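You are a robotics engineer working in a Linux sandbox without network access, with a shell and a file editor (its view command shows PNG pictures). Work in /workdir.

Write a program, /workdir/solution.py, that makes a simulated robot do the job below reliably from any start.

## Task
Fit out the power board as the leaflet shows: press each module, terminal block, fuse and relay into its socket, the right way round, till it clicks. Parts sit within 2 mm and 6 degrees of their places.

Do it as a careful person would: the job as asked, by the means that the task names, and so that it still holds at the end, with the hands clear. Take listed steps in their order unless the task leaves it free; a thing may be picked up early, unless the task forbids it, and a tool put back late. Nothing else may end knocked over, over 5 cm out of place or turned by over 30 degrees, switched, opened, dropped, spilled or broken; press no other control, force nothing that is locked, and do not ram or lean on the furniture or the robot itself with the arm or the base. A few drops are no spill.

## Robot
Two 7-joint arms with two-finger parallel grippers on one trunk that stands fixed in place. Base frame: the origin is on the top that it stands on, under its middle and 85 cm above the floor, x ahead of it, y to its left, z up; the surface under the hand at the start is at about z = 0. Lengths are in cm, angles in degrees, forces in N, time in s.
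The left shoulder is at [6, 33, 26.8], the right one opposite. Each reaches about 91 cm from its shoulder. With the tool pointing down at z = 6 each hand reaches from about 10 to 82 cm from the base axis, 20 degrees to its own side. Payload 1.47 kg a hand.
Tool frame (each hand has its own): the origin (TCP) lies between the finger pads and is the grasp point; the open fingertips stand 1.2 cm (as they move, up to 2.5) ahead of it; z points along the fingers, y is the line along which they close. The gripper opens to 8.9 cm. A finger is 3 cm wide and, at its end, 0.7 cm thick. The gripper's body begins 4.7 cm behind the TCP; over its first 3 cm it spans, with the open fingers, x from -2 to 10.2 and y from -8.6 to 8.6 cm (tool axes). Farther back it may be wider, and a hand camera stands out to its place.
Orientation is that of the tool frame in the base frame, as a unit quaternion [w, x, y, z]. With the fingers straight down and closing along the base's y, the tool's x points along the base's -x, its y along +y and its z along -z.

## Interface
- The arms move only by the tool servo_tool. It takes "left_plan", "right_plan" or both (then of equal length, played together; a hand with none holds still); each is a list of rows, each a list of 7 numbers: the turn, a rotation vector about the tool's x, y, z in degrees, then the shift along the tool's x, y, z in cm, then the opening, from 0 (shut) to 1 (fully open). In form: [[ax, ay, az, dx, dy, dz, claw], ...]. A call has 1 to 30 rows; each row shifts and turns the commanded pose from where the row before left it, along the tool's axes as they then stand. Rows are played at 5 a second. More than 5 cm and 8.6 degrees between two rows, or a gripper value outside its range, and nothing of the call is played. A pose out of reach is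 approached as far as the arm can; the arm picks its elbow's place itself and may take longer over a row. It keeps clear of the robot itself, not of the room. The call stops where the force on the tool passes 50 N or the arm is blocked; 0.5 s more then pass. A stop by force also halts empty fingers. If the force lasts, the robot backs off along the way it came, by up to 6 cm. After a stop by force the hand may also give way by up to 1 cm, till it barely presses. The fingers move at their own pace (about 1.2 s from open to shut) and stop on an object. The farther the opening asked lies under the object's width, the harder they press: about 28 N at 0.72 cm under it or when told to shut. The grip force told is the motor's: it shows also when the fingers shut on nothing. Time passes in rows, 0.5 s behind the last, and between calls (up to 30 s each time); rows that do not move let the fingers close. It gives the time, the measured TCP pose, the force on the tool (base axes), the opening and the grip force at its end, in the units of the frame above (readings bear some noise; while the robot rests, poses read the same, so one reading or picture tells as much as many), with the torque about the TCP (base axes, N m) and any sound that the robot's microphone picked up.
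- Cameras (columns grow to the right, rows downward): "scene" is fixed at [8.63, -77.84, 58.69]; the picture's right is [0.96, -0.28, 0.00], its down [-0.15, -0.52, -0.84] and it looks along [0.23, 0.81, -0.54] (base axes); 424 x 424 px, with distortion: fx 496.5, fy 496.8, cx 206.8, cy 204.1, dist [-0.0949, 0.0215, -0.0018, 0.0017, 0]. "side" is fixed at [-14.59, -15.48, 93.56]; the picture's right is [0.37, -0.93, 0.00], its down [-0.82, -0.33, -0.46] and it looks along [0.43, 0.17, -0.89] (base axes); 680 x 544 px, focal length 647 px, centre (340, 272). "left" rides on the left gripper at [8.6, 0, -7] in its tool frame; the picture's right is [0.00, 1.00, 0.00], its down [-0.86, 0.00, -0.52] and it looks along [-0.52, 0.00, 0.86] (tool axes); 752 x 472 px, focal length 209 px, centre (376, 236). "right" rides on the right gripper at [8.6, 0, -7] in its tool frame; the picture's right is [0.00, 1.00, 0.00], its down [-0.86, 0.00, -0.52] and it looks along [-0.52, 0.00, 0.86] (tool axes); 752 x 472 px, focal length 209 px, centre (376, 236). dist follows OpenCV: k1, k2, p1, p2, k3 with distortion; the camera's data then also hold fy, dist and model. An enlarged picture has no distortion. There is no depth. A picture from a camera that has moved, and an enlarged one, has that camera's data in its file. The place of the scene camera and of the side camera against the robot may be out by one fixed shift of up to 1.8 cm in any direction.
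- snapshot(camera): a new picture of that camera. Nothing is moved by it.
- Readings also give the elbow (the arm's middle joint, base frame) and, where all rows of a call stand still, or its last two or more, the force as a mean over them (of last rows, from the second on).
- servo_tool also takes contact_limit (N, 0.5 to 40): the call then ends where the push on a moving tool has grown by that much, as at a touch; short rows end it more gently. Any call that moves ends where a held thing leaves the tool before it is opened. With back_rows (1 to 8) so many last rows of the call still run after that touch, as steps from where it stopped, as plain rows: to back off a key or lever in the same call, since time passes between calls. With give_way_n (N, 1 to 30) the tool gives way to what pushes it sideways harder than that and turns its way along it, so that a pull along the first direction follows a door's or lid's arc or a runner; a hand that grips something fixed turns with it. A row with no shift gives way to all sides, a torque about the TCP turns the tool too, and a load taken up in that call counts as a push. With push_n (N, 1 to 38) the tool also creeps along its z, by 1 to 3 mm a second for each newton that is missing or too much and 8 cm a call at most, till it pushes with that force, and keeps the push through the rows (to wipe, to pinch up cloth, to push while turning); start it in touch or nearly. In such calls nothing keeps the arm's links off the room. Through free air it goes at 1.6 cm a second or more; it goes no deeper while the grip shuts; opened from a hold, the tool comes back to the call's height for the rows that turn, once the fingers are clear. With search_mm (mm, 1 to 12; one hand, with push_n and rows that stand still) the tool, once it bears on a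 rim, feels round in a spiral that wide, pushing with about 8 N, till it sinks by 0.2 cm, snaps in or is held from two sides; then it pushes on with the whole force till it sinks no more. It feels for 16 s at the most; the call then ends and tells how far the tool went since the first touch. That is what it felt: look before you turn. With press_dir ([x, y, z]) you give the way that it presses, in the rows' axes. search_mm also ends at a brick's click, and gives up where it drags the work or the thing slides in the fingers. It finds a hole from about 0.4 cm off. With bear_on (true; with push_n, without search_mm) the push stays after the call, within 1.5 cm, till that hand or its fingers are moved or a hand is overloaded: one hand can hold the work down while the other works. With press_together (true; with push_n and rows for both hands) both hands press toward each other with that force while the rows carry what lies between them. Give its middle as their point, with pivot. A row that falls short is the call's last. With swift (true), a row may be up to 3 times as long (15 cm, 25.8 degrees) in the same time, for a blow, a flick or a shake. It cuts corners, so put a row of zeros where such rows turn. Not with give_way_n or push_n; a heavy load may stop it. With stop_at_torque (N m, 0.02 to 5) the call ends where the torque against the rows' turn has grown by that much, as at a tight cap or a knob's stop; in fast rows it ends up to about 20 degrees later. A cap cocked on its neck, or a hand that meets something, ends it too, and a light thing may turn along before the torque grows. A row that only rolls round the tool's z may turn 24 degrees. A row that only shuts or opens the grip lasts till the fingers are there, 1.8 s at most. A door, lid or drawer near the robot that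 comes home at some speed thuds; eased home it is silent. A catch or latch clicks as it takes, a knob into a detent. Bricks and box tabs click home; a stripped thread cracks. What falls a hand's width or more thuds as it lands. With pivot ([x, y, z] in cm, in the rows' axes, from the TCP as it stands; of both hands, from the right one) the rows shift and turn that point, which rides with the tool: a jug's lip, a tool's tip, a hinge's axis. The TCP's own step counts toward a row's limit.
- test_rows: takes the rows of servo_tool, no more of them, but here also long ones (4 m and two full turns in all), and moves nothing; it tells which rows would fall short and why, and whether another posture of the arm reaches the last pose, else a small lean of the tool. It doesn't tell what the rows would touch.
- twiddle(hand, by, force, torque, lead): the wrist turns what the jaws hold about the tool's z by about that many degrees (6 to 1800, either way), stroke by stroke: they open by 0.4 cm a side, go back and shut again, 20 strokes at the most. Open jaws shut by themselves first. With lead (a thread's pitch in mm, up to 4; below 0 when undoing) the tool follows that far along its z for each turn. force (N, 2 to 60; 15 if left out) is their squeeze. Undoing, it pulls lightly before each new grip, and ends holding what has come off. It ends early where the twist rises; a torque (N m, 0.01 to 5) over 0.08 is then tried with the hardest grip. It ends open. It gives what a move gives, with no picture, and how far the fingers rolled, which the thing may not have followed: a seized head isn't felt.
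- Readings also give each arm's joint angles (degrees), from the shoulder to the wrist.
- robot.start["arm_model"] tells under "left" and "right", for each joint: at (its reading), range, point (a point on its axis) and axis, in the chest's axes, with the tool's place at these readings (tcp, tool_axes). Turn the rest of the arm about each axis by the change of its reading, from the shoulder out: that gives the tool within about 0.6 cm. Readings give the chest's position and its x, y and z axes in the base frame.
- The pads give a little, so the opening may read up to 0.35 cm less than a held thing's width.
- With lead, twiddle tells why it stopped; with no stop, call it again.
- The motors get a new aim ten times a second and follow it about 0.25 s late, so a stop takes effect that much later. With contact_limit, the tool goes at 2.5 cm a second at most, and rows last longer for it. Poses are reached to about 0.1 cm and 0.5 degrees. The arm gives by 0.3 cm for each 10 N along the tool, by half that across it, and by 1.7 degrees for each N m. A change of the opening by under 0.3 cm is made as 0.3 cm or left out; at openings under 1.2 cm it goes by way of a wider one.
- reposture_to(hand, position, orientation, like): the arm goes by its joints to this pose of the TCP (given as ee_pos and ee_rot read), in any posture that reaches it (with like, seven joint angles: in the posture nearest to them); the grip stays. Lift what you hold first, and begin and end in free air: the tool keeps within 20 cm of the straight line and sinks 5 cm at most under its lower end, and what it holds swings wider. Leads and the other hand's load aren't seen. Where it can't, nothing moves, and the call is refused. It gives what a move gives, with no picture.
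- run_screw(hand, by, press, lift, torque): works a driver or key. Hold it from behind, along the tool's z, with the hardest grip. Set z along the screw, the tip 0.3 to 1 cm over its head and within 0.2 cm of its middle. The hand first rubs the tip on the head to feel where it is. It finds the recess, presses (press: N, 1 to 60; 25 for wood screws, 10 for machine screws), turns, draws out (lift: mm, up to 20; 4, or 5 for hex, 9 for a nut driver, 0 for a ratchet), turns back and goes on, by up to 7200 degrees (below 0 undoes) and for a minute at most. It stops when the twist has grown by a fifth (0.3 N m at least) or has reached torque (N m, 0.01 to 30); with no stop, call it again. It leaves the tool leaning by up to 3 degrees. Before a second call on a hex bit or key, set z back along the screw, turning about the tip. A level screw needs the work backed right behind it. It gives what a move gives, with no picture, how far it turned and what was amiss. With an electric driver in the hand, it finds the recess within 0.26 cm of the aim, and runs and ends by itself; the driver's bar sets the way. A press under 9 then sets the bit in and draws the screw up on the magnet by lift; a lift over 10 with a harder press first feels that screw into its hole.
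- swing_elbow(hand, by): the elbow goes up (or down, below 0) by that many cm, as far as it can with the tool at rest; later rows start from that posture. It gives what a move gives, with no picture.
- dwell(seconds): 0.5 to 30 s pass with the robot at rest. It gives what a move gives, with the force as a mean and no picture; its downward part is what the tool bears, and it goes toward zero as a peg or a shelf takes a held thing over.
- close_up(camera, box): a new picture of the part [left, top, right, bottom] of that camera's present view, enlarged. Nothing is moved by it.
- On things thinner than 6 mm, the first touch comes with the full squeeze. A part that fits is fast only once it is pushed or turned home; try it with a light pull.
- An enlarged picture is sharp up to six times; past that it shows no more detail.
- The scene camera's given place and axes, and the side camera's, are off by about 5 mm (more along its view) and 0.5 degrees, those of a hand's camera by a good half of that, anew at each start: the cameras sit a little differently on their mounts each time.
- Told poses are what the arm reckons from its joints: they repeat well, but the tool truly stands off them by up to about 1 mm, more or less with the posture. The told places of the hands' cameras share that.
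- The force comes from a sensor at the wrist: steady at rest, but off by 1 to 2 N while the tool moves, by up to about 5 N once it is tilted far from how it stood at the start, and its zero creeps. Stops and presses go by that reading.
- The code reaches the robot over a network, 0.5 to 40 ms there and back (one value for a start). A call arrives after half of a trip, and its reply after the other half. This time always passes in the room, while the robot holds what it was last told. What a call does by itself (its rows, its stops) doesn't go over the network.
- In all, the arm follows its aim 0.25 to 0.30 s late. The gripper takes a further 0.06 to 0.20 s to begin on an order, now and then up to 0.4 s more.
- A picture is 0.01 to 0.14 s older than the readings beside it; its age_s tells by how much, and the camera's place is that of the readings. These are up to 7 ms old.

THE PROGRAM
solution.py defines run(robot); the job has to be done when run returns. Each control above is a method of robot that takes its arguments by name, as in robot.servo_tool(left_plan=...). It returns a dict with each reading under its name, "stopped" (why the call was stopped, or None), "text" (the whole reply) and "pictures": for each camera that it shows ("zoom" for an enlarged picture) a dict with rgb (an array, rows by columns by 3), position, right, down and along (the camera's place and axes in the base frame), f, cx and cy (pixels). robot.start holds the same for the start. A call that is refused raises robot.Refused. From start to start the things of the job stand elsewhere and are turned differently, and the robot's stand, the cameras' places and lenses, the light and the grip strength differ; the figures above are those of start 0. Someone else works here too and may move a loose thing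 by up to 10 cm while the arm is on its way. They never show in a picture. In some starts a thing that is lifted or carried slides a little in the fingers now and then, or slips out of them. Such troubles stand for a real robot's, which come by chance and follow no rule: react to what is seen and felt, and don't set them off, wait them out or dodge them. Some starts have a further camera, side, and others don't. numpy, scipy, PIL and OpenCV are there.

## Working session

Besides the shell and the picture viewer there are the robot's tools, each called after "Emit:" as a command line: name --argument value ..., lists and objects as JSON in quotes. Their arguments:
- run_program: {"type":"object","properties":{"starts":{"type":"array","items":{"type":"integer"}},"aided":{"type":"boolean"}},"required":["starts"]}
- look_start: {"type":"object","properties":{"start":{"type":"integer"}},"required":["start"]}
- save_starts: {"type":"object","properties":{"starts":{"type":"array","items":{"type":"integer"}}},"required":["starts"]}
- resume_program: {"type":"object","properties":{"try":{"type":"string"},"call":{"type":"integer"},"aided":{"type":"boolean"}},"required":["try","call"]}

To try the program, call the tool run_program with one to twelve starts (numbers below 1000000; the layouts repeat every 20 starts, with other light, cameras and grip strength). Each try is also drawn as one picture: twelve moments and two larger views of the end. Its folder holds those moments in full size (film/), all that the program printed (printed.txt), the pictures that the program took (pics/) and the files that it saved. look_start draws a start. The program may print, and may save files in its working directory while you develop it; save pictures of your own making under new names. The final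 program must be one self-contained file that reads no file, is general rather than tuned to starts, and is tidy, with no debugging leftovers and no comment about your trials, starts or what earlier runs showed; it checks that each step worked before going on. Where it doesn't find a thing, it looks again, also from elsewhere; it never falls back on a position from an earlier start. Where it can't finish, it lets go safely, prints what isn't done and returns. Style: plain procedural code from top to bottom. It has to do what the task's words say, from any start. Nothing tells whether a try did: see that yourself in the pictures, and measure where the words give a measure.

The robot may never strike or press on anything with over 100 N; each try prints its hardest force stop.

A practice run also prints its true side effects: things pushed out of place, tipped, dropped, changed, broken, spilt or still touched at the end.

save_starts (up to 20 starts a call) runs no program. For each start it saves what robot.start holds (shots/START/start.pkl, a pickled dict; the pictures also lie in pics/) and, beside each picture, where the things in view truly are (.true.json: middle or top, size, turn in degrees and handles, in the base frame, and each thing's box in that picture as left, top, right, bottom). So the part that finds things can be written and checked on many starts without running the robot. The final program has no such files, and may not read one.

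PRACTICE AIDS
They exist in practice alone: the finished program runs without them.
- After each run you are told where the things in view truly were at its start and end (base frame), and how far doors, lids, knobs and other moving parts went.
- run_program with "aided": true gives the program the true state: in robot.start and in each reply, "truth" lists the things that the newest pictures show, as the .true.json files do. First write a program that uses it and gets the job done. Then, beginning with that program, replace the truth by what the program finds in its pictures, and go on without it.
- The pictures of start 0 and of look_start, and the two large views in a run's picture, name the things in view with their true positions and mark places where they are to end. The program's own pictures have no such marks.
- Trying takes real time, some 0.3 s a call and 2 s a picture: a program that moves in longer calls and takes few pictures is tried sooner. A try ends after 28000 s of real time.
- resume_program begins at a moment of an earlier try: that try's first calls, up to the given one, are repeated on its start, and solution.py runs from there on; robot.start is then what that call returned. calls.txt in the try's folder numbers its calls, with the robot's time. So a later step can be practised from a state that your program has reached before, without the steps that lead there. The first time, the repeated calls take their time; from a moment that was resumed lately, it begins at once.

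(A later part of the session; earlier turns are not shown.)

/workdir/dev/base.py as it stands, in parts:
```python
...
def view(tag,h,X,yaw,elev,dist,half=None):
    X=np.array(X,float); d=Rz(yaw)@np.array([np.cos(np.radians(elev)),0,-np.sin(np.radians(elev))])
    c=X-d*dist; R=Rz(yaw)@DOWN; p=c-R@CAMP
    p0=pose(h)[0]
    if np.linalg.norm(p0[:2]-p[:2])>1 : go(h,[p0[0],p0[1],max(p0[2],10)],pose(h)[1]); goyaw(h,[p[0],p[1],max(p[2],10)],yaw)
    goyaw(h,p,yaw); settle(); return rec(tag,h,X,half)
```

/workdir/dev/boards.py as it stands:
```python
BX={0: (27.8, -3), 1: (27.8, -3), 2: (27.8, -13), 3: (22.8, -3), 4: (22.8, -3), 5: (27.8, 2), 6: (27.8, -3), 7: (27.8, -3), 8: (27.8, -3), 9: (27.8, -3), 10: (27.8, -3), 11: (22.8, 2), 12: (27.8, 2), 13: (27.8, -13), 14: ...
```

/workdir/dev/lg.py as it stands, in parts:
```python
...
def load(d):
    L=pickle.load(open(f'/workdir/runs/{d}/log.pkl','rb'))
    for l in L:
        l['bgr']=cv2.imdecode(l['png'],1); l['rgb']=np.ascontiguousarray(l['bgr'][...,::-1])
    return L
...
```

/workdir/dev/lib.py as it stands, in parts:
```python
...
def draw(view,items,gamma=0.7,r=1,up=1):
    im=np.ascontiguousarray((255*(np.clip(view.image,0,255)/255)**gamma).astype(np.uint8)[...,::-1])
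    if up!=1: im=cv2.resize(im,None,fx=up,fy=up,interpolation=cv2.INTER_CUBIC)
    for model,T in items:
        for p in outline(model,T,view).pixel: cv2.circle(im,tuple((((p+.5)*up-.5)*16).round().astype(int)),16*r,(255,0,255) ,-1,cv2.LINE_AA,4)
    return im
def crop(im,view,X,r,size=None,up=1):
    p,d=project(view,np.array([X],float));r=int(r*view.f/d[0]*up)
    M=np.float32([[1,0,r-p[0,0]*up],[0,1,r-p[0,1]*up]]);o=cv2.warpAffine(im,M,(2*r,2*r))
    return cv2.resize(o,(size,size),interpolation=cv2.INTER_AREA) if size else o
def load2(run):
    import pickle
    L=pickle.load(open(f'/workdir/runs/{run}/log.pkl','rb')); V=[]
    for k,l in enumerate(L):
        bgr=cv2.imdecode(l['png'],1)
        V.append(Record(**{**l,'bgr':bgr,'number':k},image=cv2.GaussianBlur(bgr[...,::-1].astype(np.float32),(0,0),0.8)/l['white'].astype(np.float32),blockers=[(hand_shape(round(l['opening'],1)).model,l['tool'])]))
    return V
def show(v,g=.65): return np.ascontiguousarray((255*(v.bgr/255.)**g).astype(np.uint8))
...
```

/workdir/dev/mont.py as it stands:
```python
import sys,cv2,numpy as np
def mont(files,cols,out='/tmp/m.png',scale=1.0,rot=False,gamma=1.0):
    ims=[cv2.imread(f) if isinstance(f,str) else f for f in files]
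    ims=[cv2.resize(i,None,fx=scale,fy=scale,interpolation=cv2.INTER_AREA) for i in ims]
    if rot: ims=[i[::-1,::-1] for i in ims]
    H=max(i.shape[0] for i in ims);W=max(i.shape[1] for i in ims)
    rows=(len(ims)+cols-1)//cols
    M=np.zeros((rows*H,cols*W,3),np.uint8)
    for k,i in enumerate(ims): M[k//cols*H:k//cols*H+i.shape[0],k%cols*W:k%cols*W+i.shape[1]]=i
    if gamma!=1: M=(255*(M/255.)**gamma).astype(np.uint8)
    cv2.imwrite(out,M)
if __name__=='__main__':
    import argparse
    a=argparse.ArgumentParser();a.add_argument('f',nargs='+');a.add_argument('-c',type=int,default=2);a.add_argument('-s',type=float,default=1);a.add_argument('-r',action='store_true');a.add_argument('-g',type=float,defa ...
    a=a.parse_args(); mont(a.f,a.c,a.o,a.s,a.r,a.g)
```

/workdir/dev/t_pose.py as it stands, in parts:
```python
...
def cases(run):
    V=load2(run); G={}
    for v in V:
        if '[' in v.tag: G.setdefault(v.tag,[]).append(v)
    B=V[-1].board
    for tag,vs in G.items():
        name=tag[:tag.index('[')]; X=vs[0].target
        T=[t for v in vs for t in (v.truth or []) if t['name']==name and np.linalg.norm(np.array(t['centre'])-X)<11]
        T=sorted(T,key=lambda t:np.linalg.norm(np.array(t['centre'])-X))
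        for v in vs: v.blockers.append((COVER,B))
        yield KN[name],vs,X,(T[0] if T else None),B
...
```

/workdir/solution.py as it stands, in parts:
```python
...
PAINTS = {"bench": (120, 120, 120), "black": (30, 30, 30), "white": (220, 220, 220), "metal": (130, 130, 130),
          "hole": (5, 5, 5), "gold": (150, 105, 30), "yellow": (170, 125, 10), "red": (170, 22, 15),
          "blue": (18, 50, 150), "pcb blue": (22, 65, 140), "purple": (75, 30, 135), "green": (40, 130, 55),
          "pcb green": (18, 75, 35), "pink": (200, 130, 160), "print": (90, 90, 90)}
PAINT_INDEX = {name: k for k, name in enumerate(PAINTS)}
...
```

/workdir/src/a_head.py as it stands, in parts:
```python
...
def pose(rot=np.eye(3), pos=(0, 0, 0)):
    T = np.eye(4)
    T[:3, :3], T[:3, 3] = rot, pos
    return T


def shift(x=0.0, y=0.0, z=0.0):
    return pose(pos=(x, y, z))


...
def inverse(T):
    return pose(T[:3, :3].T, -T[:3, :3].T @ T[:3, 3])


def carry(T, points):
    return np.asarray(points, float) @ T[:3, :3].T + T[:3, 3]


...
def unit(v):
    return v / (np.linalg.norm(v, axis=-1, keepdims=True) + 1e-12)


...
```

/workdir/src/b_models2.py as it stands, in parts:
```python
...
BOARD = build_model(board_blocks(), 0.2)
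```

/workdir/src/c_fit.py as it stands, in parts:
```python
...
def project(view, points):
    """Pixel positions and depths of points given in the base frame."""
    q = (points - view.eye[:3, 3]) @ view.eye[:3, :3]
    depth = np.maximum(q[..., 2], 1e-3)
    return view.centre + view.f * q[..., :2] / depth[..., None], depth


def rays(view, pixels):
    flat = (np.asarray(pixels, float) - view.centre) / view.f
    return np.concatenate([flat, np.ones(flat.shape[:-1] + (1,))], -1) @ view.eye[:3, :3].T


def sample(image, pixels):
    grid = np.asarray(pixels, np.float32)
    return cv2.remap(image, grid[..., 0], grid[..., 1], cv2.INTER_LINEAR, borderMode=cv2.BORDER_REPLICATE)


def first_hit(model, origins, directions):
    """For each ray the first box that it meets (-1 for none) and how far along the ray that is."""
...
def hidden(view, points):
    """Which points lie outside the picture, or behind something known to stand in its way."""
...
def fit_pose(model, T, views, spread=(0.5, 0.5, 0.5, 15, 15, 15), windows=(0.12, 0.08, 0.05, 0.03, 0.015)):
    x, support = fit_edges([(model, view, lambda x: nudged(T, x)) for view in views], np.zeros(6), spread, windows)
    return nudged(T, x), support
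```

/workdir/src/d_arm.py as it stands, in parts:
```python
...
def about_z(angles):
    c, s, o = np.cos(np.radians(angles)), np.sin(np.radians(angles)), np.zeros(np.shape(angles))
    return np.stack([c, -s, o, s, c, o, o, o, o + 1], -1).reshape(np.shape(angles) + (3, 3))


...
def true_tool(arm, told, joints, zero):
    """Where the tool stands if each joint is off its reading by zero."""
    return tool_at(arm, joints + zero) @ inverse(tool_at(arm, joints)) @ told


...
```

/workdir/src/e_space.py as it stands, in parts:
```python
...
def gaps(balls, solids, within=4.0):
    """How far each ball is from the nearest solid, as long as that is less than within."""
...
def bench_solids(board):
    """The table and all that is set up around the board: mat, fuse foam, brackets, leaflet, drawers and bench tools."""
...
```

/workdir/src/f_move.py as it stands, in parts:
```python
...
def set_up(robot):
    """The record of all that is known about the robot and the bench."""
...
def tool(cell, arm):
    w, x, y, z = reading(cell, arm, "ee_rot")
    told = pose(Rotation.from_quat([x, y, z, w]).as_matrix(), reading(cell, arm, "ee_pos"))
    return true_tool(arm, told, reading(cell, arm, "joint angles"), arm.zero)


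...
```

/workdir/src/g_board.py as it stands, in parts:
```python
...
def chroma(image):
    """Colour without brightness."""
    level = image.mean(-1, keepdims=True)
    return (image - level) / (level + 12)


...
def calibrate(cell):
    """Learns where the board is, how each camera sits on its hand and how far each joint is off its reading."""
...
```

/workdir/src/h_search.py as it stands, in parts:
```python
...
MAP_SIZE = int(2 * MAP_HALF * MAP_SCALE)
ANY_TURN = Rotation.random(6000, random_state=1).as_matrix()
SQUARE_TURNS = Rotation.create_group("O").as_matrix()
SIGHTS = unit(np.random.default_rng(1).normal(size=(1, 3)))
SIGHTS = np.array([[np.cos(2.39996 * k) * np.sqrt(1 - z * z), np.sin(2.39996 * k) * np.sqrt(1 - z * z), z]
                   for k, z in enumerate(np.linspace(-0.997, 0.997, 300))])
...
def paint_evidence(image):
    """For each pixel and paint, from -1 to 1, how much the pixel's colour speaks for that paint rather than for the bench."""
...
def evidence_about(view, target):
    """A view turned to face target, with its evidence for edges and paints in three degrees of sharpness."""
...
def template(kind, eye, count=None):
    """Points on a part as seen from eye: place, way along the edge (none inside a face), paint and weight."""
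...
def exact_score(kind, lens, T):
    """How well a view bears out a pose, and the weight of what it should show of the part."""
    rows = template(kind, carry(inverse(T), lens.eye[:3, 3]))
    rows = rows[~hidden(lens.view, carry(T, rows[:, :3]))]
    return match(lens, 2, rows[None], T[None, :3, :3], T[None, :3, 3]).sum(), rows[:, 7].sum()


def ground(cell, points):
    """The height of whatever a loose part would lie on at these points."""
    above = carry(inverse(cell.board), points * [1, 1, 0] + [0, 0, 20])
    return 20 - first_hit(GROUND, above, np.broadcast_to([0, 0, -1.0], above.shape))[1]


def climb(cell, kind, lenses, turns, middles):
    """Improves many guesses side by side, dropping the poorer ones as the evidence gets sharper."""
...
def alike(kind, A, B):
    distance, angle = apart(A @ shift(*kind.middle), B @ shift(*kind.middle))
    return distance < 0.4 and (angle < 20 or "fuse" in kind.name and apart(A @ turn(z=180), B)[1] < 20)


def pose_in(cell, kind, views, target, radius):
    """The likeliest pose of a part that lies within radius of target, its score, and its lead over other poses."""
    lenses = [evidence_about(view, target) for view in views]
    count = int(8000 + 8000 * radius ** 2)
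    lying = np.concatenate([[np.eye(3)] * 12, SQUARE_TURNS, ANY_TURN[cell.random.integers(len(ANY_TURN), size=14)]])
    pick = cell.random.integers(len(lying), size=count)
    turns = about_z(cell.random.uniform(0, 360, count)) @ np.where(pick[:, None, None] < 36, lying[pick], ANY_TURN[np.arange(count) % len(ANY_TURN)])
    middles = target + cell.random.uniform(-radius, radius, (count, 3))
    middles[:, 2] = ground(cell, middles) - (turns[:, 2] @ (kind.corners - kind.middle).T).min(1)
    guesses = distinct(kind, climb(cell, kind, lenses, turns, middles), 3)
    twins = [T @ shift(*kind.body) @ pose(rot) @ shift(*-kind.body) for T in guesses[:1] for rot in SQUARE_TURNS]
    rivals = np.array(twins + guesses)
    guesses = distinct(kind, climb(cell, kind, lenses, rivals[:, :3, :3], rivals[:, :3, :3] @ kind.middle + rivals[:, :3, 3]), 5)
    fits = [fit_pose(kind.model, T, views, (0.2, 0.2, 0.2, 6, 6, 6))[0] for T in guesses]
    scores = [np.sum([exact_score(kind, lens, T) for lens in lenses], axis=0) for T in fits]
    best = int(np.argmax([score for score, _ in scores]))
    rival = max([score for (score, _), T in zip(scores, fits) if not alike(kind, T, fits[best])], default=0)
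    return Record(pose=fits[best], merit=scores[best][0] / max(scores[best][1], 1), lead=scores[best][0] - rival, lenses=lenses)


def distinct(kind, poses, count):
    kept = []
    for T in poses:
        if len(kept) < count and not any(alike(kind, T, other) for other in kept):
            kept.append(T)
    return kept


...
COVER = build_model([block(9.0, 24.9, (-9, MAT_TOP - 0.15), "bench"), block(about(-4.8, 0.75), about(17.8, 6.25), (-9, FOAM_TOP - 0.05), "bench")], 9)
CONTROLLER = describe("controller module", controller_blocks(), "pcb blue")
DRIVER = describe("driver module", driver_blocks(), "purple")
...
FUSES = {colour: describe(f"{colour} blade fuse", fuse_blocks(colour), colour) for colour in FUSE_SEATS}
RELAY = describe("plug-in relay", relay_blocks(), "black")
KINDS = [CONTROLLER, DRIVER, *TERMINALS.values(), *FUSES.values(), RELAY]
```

```bash
cd /workdir/dev && cat >> lib.py <<'E'
def load3(run):
    """old logs, recalibrated with the joint-zero model"""
    import pickle,os
    V=load2(run)
    if not hasattr(V[0],'bias'): return V
    cell=set_up(Record(start=pickle.load(open('/workdir/shots/0/start.pkl','rb')))); cell.board=V[-1].board
    for v in V: v.tool=shift(*v.bias)@v.tool
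    f=f'/tmp/cal_{run}.pkl'
    if not os.path.exists(f):
        g=globals(); keep=g['board_sightings']
        g['board_sightings']=lambda cell,arm:[(v,fit_pose(BOARD,cell.board,[v],(1,1,1,2,2,2),(.8,.6,.5,.4,.3,.2,.12,.06,.03))[0]) for v in [v for v in V if v.tag=='calib' and v.hand==arm.name][1:]]
        calibrate(cell); g['board_sightings']=keep
        pickle.dump((cell.board,{a.name:(a.mount,a.zero) for a in cell.arms}),open(f,'wb'))
    B,S=pickle.load(open(f,'rb'))
    for v in V:
        arm=cell.arms[v.hand=='left']; v.tool=true_tool(arm,v.tool,v.joints,S[v.hand][1]); v.eye=v.tool@S[v.hand][0]; v.board=B; v.blockers=[(v.blockers[0][0],v.tool)]
    return V
E
sed -i 's/load2(run)/load3(run)/' t_pose.py; export OMP_NUM_THREADS=1 OPENBLAS_NUM_THREADS=1; time python3 t_pose.py 3 0.6; python3 - <<'E'
import pickle,numpy as np
from boards import BX
for k in range(21,31):
    B,S=pickle.load(open(f'/tmp/cal_009_start{k}.pkl','rb')); print(k,(B[:3,3]-[*BX[k-20],2.1]).round(2),round(np.degrees(B[1,0]),2),end=' | ')
E
```

```text
29 small ter d 0.06 tilt 179/180 merit 0.55 lead  0.3 sup [0.79 0.57] 0.5s
23 small ter d 0.13 tilt 179/180 merit 0.59 lead  0.8 sup [0.75 0.58 0.49] 1.1s
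21 small ter d 0.04 tilt  90/90 merit 0.49 lead  2.4 sup [0.7  0.7  0.72] 1.1s
27 plug-in r d 0.11 tilt  89/90 merit 0.50 lead  3.4 sup [0.68 0.75 0.69] 0.9s
30 blue blad d 0.09 tilt 180/180 merit 0.31 lead  3.7 sup [0.67 0.79 0.65] 0.8s
24 yellow bl d 0.05 tilt  89/87 merit 0.53 lead  3.9 sup [0.78 0.79] 0.6s
29 red blade d 0.10 tilt  87/87 merit 0.44 lead  4.0 sup [0.54 0.86 0.81] 0.8s
24 red blade d 0.16 tilt  86/87 merit 0.42 lead  4.1 sup [0.39 0.58 0.78] 0.8s
27 red blade d 0.12 tilt  73/75 merit 0.20 lead  4.2 sup [0.66 0.36 0.65] 0.9s
24 small ter d 0.14 tilt   1/0 merit 0.32 lead  4.2 sup [0.69 0.3  0.6 ] 0.9s
30 yellow bl d 0.09 tilt  86/87 merit 0.50 lead  4.3 sup [0.76 0.88 0.88] 0.8s
27 small ter d 0.12 tilt   0/0 merit 0.49 lead  4.4 sup [0.78 0.77 0.57] 0.8s
27 driver mo d 0.05 tilt 126/127 merit 0.36 lead  4.5 sup [0.79 0.76 0.75] 1.0s
23 driver mo d 0.05 tilt 126/127 merit 0.36 lead  4.5 sup [0.8  0.79 0.81] 1.3s
24 blue blad d 0.13 tilt  88/87 merit 0.40 lead  4.9 sup [0.41 0.79 0.69] 0.9s
30 small ter d 0.10 tilt   1/0 merit 0.56 lead  5.0 sup [0.64 0.82 0.85] 0.8s
90 cases 0 bad; merit [0.081 0.339 0.455 0.591]
21 [ 0.01 -0.   -0.01] -0.11 | 22 [ 0.04 -0.05  0.03] -0.08 | 23 [-0.01 -0.06  0.02] -0.11 | 24 [-0.07  0.05 -0.04] -0.18 | 25 [-0.03  0.01  0.02] 0.01 | 26 [ 0.04 -0.01  0.07] 0.12 | 27 [ 0.05 -0.03  0.03] -0.01 | 28 [ 0.02  0.01 -0.02] -0.13 | 29 [ 0.02 -0.03 -0.01] 0.2 | 30 [0.03 0.01 0.01] 0.08 | 
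real	1m9.309s
user	1m54.789s
sys	0m1.110s
```

View /tmp/m.png

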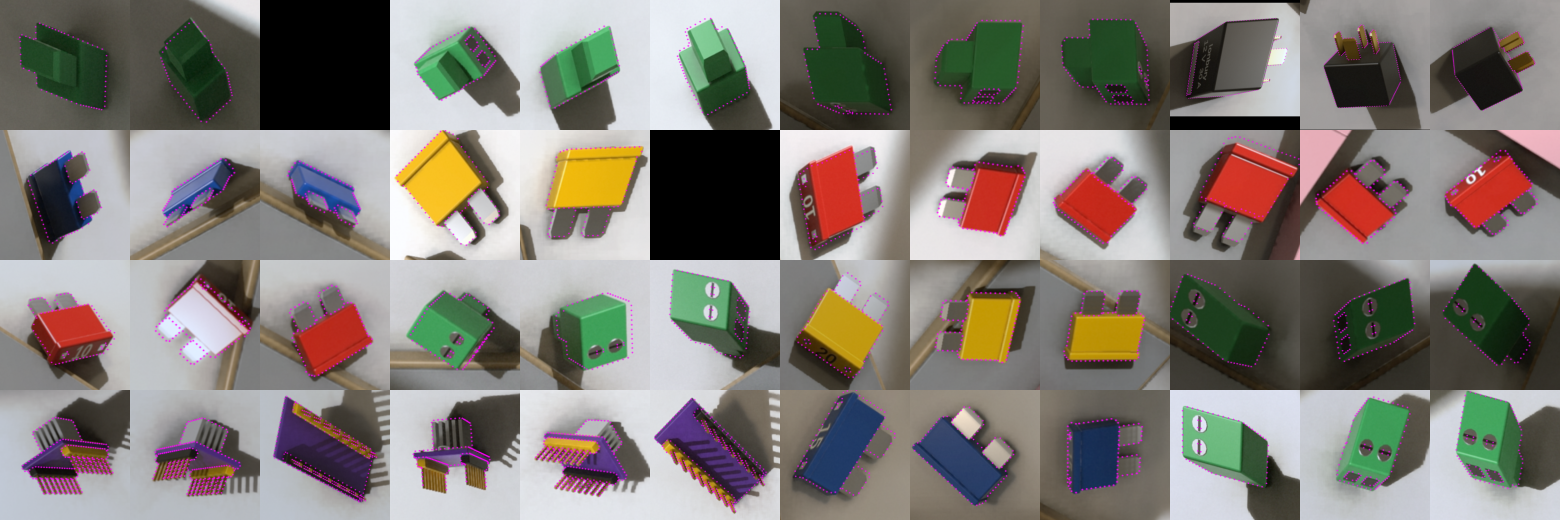

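```bash
cd /workdir
cd dev && cat > t_sv.py <<'E'
from lib import *
from mont import mont
ims=[]
for k in (23,27):
    V=load3(f'009_start{k}')
    ims+=[show(v) for v in V if v.tag=='survey']
mont(ims,4,scale=.6)
E
python3 t_sv.py
```

```text
(no output)
```

View /tmp/m.png

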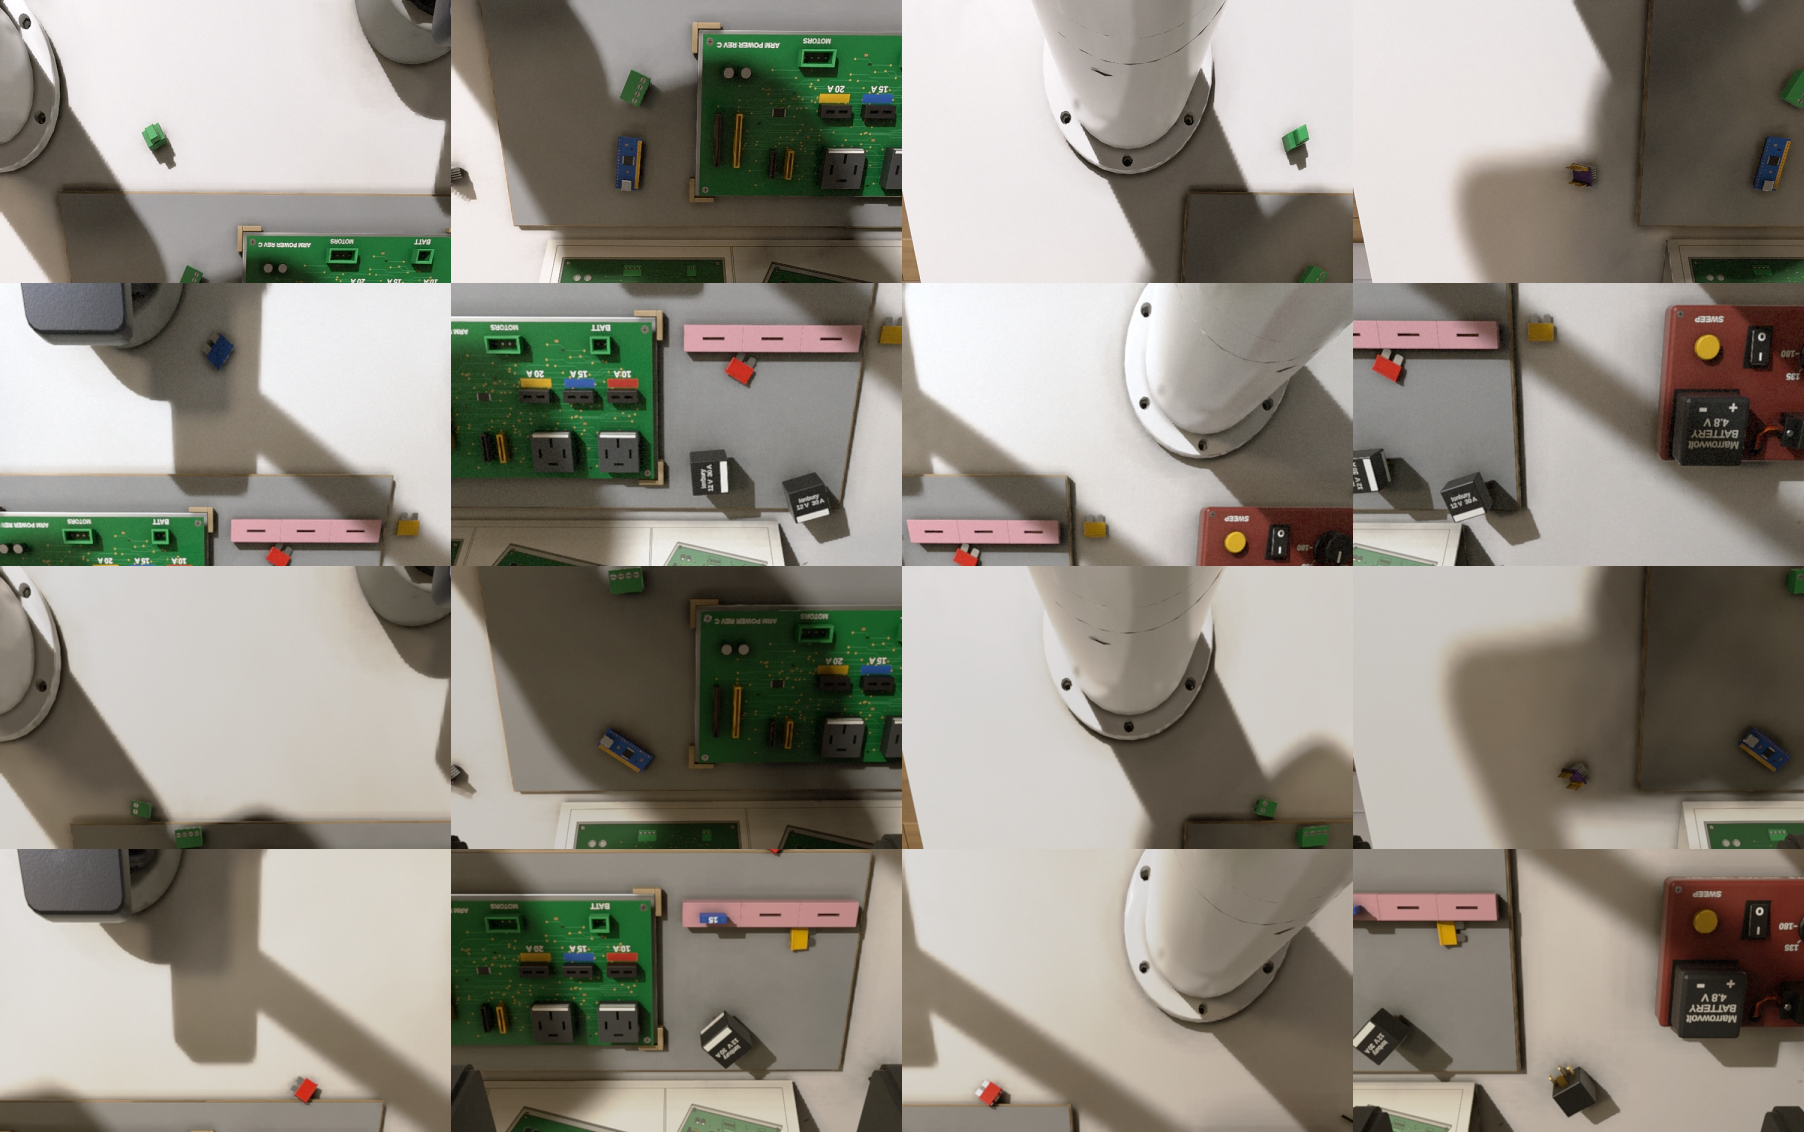

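```bash
cd /workdir && python3 - <<'E'
s=open('src/h_search.py').read()
s=s.replace('SIGHTS = unit(np.random.default_rng(1).normal(size=(1, 3)))\n','')
a=s.index('def pose_in('); b=s.index('def distinct(')
s=s[:a]+'''def aligned(kind, view, T):
    """The view shifted by the little that its arm's reading is off, so that it shows the part at T."""
    seen, _ = fit_pose(kind.model, T, [view], (0.03, 0.03, 0.03, 0, 0, 0), (0.12, 0.08, 0.05, 0.03))
    return Record(**{**vars(view), "eye": shift(*T[:3, 3] - seen[:3, 3]) @ view.eye})


def pose_in(cell, kind, views, target, radius):
    """The likeliest pose of a part that lies within radius of target, how well it fits, and its lead over other poses."""
    lenses = [evidence_about(view, target) for view in views]
    count = int(8000 + 8000 * radius ** 2)
    lying = np.concatenate([[np.eye(3)] * 12, SQUARE_TURNS])[cell.random.integers(36, size=count)]
    lying[::4] = Rotation.random(len(lying[::4]), random_state=cell.random).as_matrix()
    turns = about_z(cell.random.uniform(0, 360, count)) @ lying
    middles = target + cell.random.uniform(-radius, radius, (count, 3))
    middles[:, 2] = ground(cell, middles) - (turns[:, 2] @ (kind.corners - kind.middle).T).min(1)
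    return best_of(cell, kind, views, lenses, distinct(kind, climb(cell, kind, lenses, turns, middles), 3))


def best_of(cell, kind, views, lenses, guesses):
    """Weighs the guesses, and the first one's look-alikes, against each other."""
    twins = [guesses[0] @ shift(*kind.body) @ pose(rot) @ shift(*-kind.body) for rot in SQUARE_TURNS]
    rivals = np.array(twins + guesses)
    rivals = distinct(kind, climb(cell, kind, lenses, rivals[:, :3, :3], rivals[:, :3, :3] @ kind.middle + rivals[:, :3, 3]), 5)
    depth = 0.2 if len(views) > 1 else 0.03
    fits = []
    for T in rivals:
        if len(views) > 1 and not fits:
            views = [aligned(kind, view, T) for view in views]
            lenses = [evidence_about(view, carry(T, kind.middle)) for view in views]
        T = fit_pose(kind.model, T, views, (0.2, 0.2, depth, 6, 6, 6))[0]
        fits.append((*np.sum([exact_score(kind, lens, T) for lens in lenses], axis=0), T))
    score, weight, best = max(fits, key=lambda fit: fit[0])
    second = max([other for other, _, T in fits if not alike(kind, T, best)], default=0)
    return Record(kind=kind, pose=best, merit=score / max(weight, 4 * len(views)), lead=score - second)


'''+s[b:]
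s=s.replace('ANY_TURN = Rotation.random(6000, random_state=1).as_matrix()\n','')
open('src/h_search.py','w').write(s)
E
cat > src/i_find.py <<'E'


# ---------------------------------------------------------------- finding the parts

LOOK_ALIKES = {"pcb blue": ("blue",), "blue": ("pcb blue",), "black": ("hole",), "yellow": ("gold",)}


def patches(cell, view, paint):
    """Places where a picture from above shows a patch of this paint that is no part of the board or the bench."""
    image = cv2.resize(view.image, None, fx=1 / 3, fy=1 / 3, interpolation=cv2.INTER_AREA)
    origin = view.eye[:3, 3]
    sight = rays(view, 3 * np.stack(np.meshgrid(*map(np.arange, image.shape[1::-1])), -1) + 1)
    scale = view.f / 3 / origin[2]
    known = np.full(image.shape[:2], -1)
    for model, T in [(BOARD, cell.board)] + [(part.kind.model, cell.board @ part.seat) for part in cell.parts if part.fitted]:
        box = first_hit(model, carry(inverse(T), origin), sight.reshape(-1, 3) @ T[:3, :3])[0].reshape(known.shape)
        known = np.where(box >= 0, model.paint[box], known)
    own = np.isin(known, [PAINT_INDEX[name] for name in (paint, *LOOK_ALIKES.get(paint, ()))])
    level = np.log(image.mean(-1) + 6)
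    ring = [np.array([[1, 0, 3.2 * scale * np.cos(a)], [0, 1, 3.2 * scale * np.sin(a)]]) for a in np.arange(12) * np.pi / 6]
    around = np.sort([cv2.warpAffine(cv2.blur(level, (5, 5)), way, level.shape[::-1], borderMode=cv2.BORDER_REPLICATE) for way in ring], axis=0)
    if paint == "black":
        evidence = np.clip(around[3] - level, 0, 1) * (np.linalg.norm(chroma(image), axis=-1) < 0.3)
    else:
        evidence = np.clip(paint_evidence(image)[PAINT_INDEX[paint]] + 0.3, 0, 1)
    if paint == "green":
        evidence[(cv2.dilate((known >= 0).astype(np.uint8), np.ones((7, 7))) > 0) & (level < around[6] + 0.25)] = 0
    evidence[cv2.dilate(own.astype(np.uint8), np.ones((5, 5))) > 0] = 0
    smooth = cv2.GaussianBlur(evidence.astype(np.float32), (0, 0), (1.0 if paint == "black" else 0.6) * scale)
    rows, columns = np.nonzero((smooth == cv2.dilate(smooth, np.ones((int(2.5 * scale) | 1,) * 2))) & (smooth > 0.1))
    found = []
    for row, column in sorted(zip(rows, columns), key=lambda place: -smooth[place]):
        way = sight[row, column] / sight[row, column, 2]
        place = origin + way * (1.5 - origin[2])
        place = origin + way * (ground(cell, place[None])[0] + (2.0 if paint == "black" else 0.7) - origin[2])
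        line = np.c_[origin + way * (np.arange(3.0, 20)[:, None] - origin[2]), np.zeros(17)]
        if place[0] > -4 and gaps(line, np.concatenate([cell.bench, cell.stand])).min() > 0 and not hidden(view, place[None])[0]:
            found.append(place)
    return found[:5]
E
cd dev; cat > t_sv.py <<'E'
from lib import *
from mont import mont
import pickle,time,sys
from multiprocessing import Pool
def job(k):
    V=load3(f'009_start{k}'); out=[]
    cell=set_up(Record(start=pickle.load(open('/workdir/shots/0/start.pkl','rb')))); cell.board=V[-1].board; cell.bench=bench_solids(cell.board)
    truth={v.tag:v.target for v in V if '[' in v.tag}; t0=time.time()
    for v in V:
        if v.tag=='survey':
            v.blockers.append((COVER,cell.board))
            for kind in KINDS:
                for p in patches(cell,v,kind.paint):
                    r=pose_in(cell,kind,[v],p,1.3 if kind is RELAY else 0.8); c=carry(r.pose,kind.middle)
                    tag=min(truth,key=lambda t:np.linalg.norm(truth[t]-c)); d=np.linalg.norm(truth[tag]-c)
                    out.append(Record(k=k,name=kind.name,tag=tag if d<2.5 else None,d=d,d0=np.linalg.norm((truth[tag]-p)[:2]),merit=r.merit,im=crop(draw(v,[(kind.model,r.pose)],r=0),v,p,3.5,110),n=v.number))
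    print(k,len(out),'%.0fs'%(time.time()-t0),[f"{t[:3]} {max([r.merit for r in out if r.tag==t and t.startswith(r.name) and r.d<.8],default=-1):.2f}" for t in truth])
    return out
if __name__=='__main__':
    R=sum(Pool(2).map(job,range(21,31)),[])
    W=sorted([r for r in R if not(r.tag and r.tag.startswith(r.name) and r.d<.8)],key=lambda r:-r.merit)
    for r in W[:22]: print(r.k,r.name,r.tag,'%.2f %.2f'%(r.d,r.merit))
    print('patch offsets',np.percentile([r.d0 for r in R if r.tag and r.name!='plug-in relay'],[50,90,100]),np.percentile([r.d0 for r in R if r.tag and r.name=='plug-in relay' and r.tag.startswith(r.name)],[50,90,100]))
    mont([r.im for r in W[:42]],14)
E
export OMP_NUM_THREADS=1 OPENBLAS_NUM_THREADS=1; time python3 t_sv.py
```

```text
23 92 31s ['sma 0.55', 'lar 0.47', 'dri -1.00', 'con 0.47', 'plu 0.46', 'plu 0.47', 'red 0.50', 'blu 0.34', 'yel 0.42']
24 87 31s ['sma -1.00', 'lar 0.39', 'dri -1.00', 'con 0.39', 'plu 0.43', 'plu 0.46', 'red 0.50', 'blu 0.44', 'yel 0.52']
27 67 23s ['sma 0.21', 'lar 0.37', 'dri -1.00', 'con 0.42', 'plu 0.50', 'plu 0.45', 'red 0.47', 'blu -1.00', 'yel 0.56']
28 76 26s ['sma 0.34', 'lar 0.36', 'dri 0.35', 'con 0.40', 'plu 0.49', 'plu 0.46', 'red 0.47', 'blu 0.50', 'yel 0.46']
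21 71 25s ['sma 0.51', 'lar 0.51', 'dri 0.26', 'con 0.49', 'plu 0.47', 'plu 0.42', 'red 0.49', 'blu -1.00', 'yel 0.49']
22 66 23s ['sma 0.46', 'lar 0.53', 'dri 0.37', 'con 0.51', 'plu 0.46', 'plu 0.41', 'red 0.44', 'blu 0.44', 'yel 0.49']
25 71 25s ['sma 0.46', 'lar -1.00', 'dri -1.00', 'con 0.43', 'plu 0.49', 'plu 0.49', 'red -1.00', 'blu 0.43', 'yel 0.48']
26 76 27s ['sma -1.00', 'lar 0.44', 'dri 0.24', 'con 0.40', 'plu 0.48', 'plu 0.42', 'red 0.44', 'blu -1.00', 'yel 0.47']
29 76 26s ['sma 0.36', 'lar 0.53', 'dri 0.32', 'con 0.47', 'plu -1.00', 'plu 0.46', 'red 0.48', 'blu 0.51', 'yel 0.44']
30 65 23s ['sma 0.60', 'lar 0.41', 'dri -1.00', 'con 0.40', 'plu 0.50', 'plu 0.47', 'red 0.51', 'blu 0.36', 'yel 0.64']
22 small terminal block large terminal block[23.0, -27.8, 1.9] 0.53 0.60
25 large terminal block large terminal block[18.9, -3.9, 1.9] 0.95 0.57
25 large terminal block large terminal block[18.9, -3.9, 1.9] 0.84 0.52
24 small terminal block small terminal block[12.3, -14.0, 1.0] 0.83 0.51
25 small terminal block large terminal block[18.9, -3.9, 1.9] 0.48 0.50
23 large terminal block None 10.81 0.50
23 small terminal block None 10.91 0.49
29 small terminal block large terminal block[16.2, -20.6, 0.8] 0.27 0.49
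29 large terminal block None 9.81 0.48
22 small terminal block large terminal block[23.0, -27.8, 1.9] 0.34 0.47
25 small terminal block large terminal block[18.9, -3.9, 1.9] 0.53 0.47
23 small terminal block None 10.94 0.47
21 large terminal block small terminal block[16.9, -26.1, 0.6] 0.14 0.46
29 small terminal block None 9.87 0.46
26 small terminal block None 13.60 0.44
21 small terminal block large terminal block[24.9, -15.8, 1.9] 0.62 0.43
28 large terminal block None 12.71 0.43
21 large terminal block None 9.76 0.43
23 large terminal block None 10.70 0.43
26 large terminal block None 12.40 0.43
29 large terminal block None 12.88 0.42
27 large terminal block None 9.99 0.42
patch offsets [0.436 1.232 1.958] [1.648 2.407 2.57 ]
real	2m33.796s
user	4m19.473s
sys	0m5.515s
```

View /tmp/m.png

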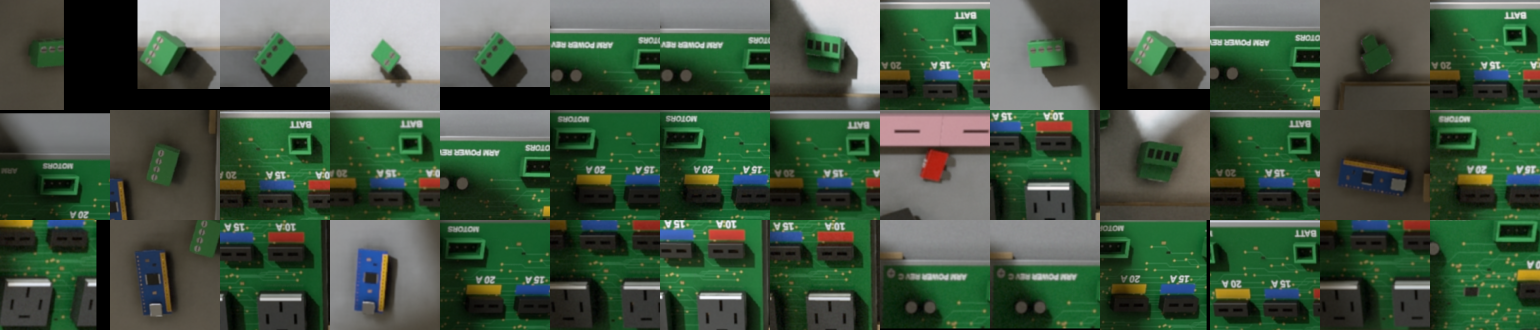

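```bash
cd /workdir/dev; cat > t_col.py <<'E'
from lib import *
from t_pose import cases
import pickle
from multiprocessing import Pool
names=list(PAINTS)
def job(k):
    out=[];poses={}
    for kind,vs,X,t,B in cases(f'009_start{k}'):
        cell=Record(board=B,random=np.random.default_rng(0)); r=pose_in(cell,kind,vs,X,.4); poses[vs[0].tag]=r.pose
        for v in vs:
            v=aligned(kind,v,r.pose)
            rows=template(kind,carry(inverse(r.pose),v.eye[:3,3])); rows=rows[~rows[:,3:6].any(1)]; rows=rows[~hidden(v,carry(r.pose,rows[:,:3]))]
            col=sample(v.image,project(v,carry(r.pose,rows[:,:3]))[0][None])[0]
            L=evidence_about(v,X); ref=np.percentile(L.image.mean(-1),70)
            for p in np.unique(rows[:,6]).astype(int):
                if (rows[:,6]==p).sum()>15: out.append((names[p],kind.name,*np.median(col[rows[:,6]==p],0),ref))
    pickle.dump(poses,open(f'/tmp/poses{k}.pkl','wb'))
    return out
if __name__=='__main__':
    R=sum(Pool(2).map(job,range(21,31)),[])
    for key in sorted({r[:2] for r in R}):
        C=np.array([r[2:] for r in R if r[:2]==key]); c=chroma(C[:,:3]); m=np.median(c,0); al=c@unit(m); st=np.sqrt(np.maximum((c**2).sum(1)-al**2,0))
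        print(f'{key[0]:9}{key[1][:9]:10}',len(C),'rgb',np.median(C[:,:3]/C[:,:3].mean(1,keepdims=True),0).round(2),'along',np.percentile(al,[2,10,50,90]).round(2),'astray',np.percentile(st,[50,95]).round(2),'shade',np.percentile(np.log((C[:,:3].mean(1)+6)/(C[:,3]+6)),[5,50,95]).round(1))
E
export OMP_NUM_THREADS=1 OPENBLAS_NUM_THREADS=1; time python3 t_col.py
```

```text
black    controlle  30 rgb [1.16 1.05 0.78] along [0.08 0.08 0.13 0.16] astray [0.01 0.03] shade [-1.5 -1.2 -1. ]
black    driver mo  15 rgb [1.16 0.99 0.83] along [0.02 0.06 0.11 0.16] astray [0.02 0.06] shade [-2.7 -1.8 -1.3]
black    large ter  30 rgb [1.13 1.07 0.76] along [0.02 0.09 0.15 0.21] astray [0.04 0.1 ] shade [-2.4 -1.1 -0.3]
black    plug-in r  60 rgb [1.09 1.04 0.87] along [0.05 0.06 0.09 0.13] astray [0.01 0.02] shade [-2.1 -1.5 -0.9]
black    small ter  23 rgb [1.11 1.08 0.74] along [0.03 0.07 0.14 0.2 ] astray [0.04 0.08] shade [-2.1 -1.4 -0.7]
blue     blue blad  30 rgb [0.4  0.76 1.83] along [0.4  0.5  0.73 1.15] astray [0.06 0.14] shade [-1.5 -1.  -0.3]
gold     controlle  22 rgb [1.57 1.07 0.35] along [0.37 0.41 0.5  0.56] astray [0.01 0.02] shade [-1.1 -0.8 -0.6]
gold     driver mo  25 rgb [1.52 1.07 0.41] along [0.29 0.33 0.49 0.69] astray [0.02 0.07] shade [-2.  -1.2 -0.6]
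gold     plug-in r  6 rgb [1.62 1.11 0.26] along [0.11 0.38 0.75 0.76] astray [0.02 0.04] shade [-1.5 -1.2  0.2]
green    large ter  30 rgb [0.6  1.73 0.66] along [0.51 0.59 0.62 0.71] astray [0.01 0.12] shade [-2.1 -0.6 -0.2]
green    small ter  29 rgb [0.59 1.73 0.66] along [0.41 0.49 0.61 0.77] astray [0.06 0.12] shade [-1.7 -0.9 -0.5]
metal    blue blad  30 rgb [1.06 1.   0.92] along [-0.22 -0.19  0.09  0.17] astray [0.02 0.08] shade [-1.4 -0.6  0.2]
metal    controlle  30 rgb [1.1  1.02 0.89] along [0.04 0.06 0.13 0.16] astray [0.01 0.02] shade [-0.1  0.3  0.8]
metal    driver mo  28 rgb [1.06 0.97 0.95] along [-0.06 -0.04  0.06  0.21] astray [0.09 0.19] shade [-1.3 -0.7 -0.1]
metal    large ter  28 rgb [1.09 1.03 0.88] along [0.01 0.07 0.13 0.15] astray [0.01 0.06] shade [-1.2  0.1  0.5]
metal    red blade  30 rgb [1.09 1.   0.9 ] along [-0.06  0.02  0.12  0.3 ] astray [0.01 0.12] shade [-0.9 -0.5  0.3]
metal    small ter  22 rgb [1.09 1.02 0.89] along [-0.05 -0.    0.12  0.15] astray [0.01 0.05] shade [-1.3 -0.3  0.3]
metal    yellow bl  29 rgb [1.13 1.02 0.85] along [-0.07 -0.01  0.16  0.21] astray [0.01 0.02] shade [-1.3 -0.8  0.2]
pcb blue controlle  30 rgb [0.43 0.83 1.73] along [0.54 0.6  0.65 0.73] astray [0.01 0.03] shade [-0.6 -0.4 -0.3]
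print    blue blad  18 rgb [0.89 0.94 1.17] along [-0.09 -0.01  0.2   0.23] astray [0.01 0.02] shade [-0.6  0.2  0.4]
print    plug-in r  56 rgb [1.08 1.02 0.88] along [0.01 0.03 0.08 0.12] astray [0.01 0.02] shade [-2.2 -1.5 -0.3]
print    red blade  18 rgb [1.21 0.91 0.89] along [0.17 0.19 0.24 0.29] astray [0.02 0.09] shade [-1.3  0.2  0.5]
print    yellow bl  10 rgb [1.6  1.06 0.28] along [0.5  0.51 0.62 0.74] astray [0.02 0.09] shade [-2.1 -1.5 -0.9]
purple   driver mo  30 rgb [1.01 0.59 1.37] along [0.2  0.23 0.38 0.62] astray [0.05 0.11] shade [-1.7 -1.1 -0.6]
red      red blade  30 rgb [2.49 0.31 0.19] along [0.57 1.03 1.55 1.6 ] astray [0.01 0.03] shade [-1.2 -0.6 -0.4]
white    plug-in r  56 rgb [1.   1.01 0.99] along [-0.05 -0.04  0.01  0.05] astray [0.01 0.09] shade [0.1 0.7 0.8]
yellow   controlle  30 rgb [1.71 1.14 0.14] along [0.81 0.82 0.89 0.95] astray [0.01 0.06] shade [-0.2  0.   0.1]
yellow   driver mo  30 rgb [1.65 1.15 0.18] along [0.56 0.68 0.81 0.97] astray [0.03 0.06] shade [-1.4 -0.6 -0.2]
yellow   yellow bl  29 rgb [1.76 1.18 0.06] along [0.77 0.85 1.01 1.12] astray [0.05 0.06] shade [-1.4 -0.5  0. ]
real	1m34.795s
user	2m30.510s
sys	0m3.434s
```

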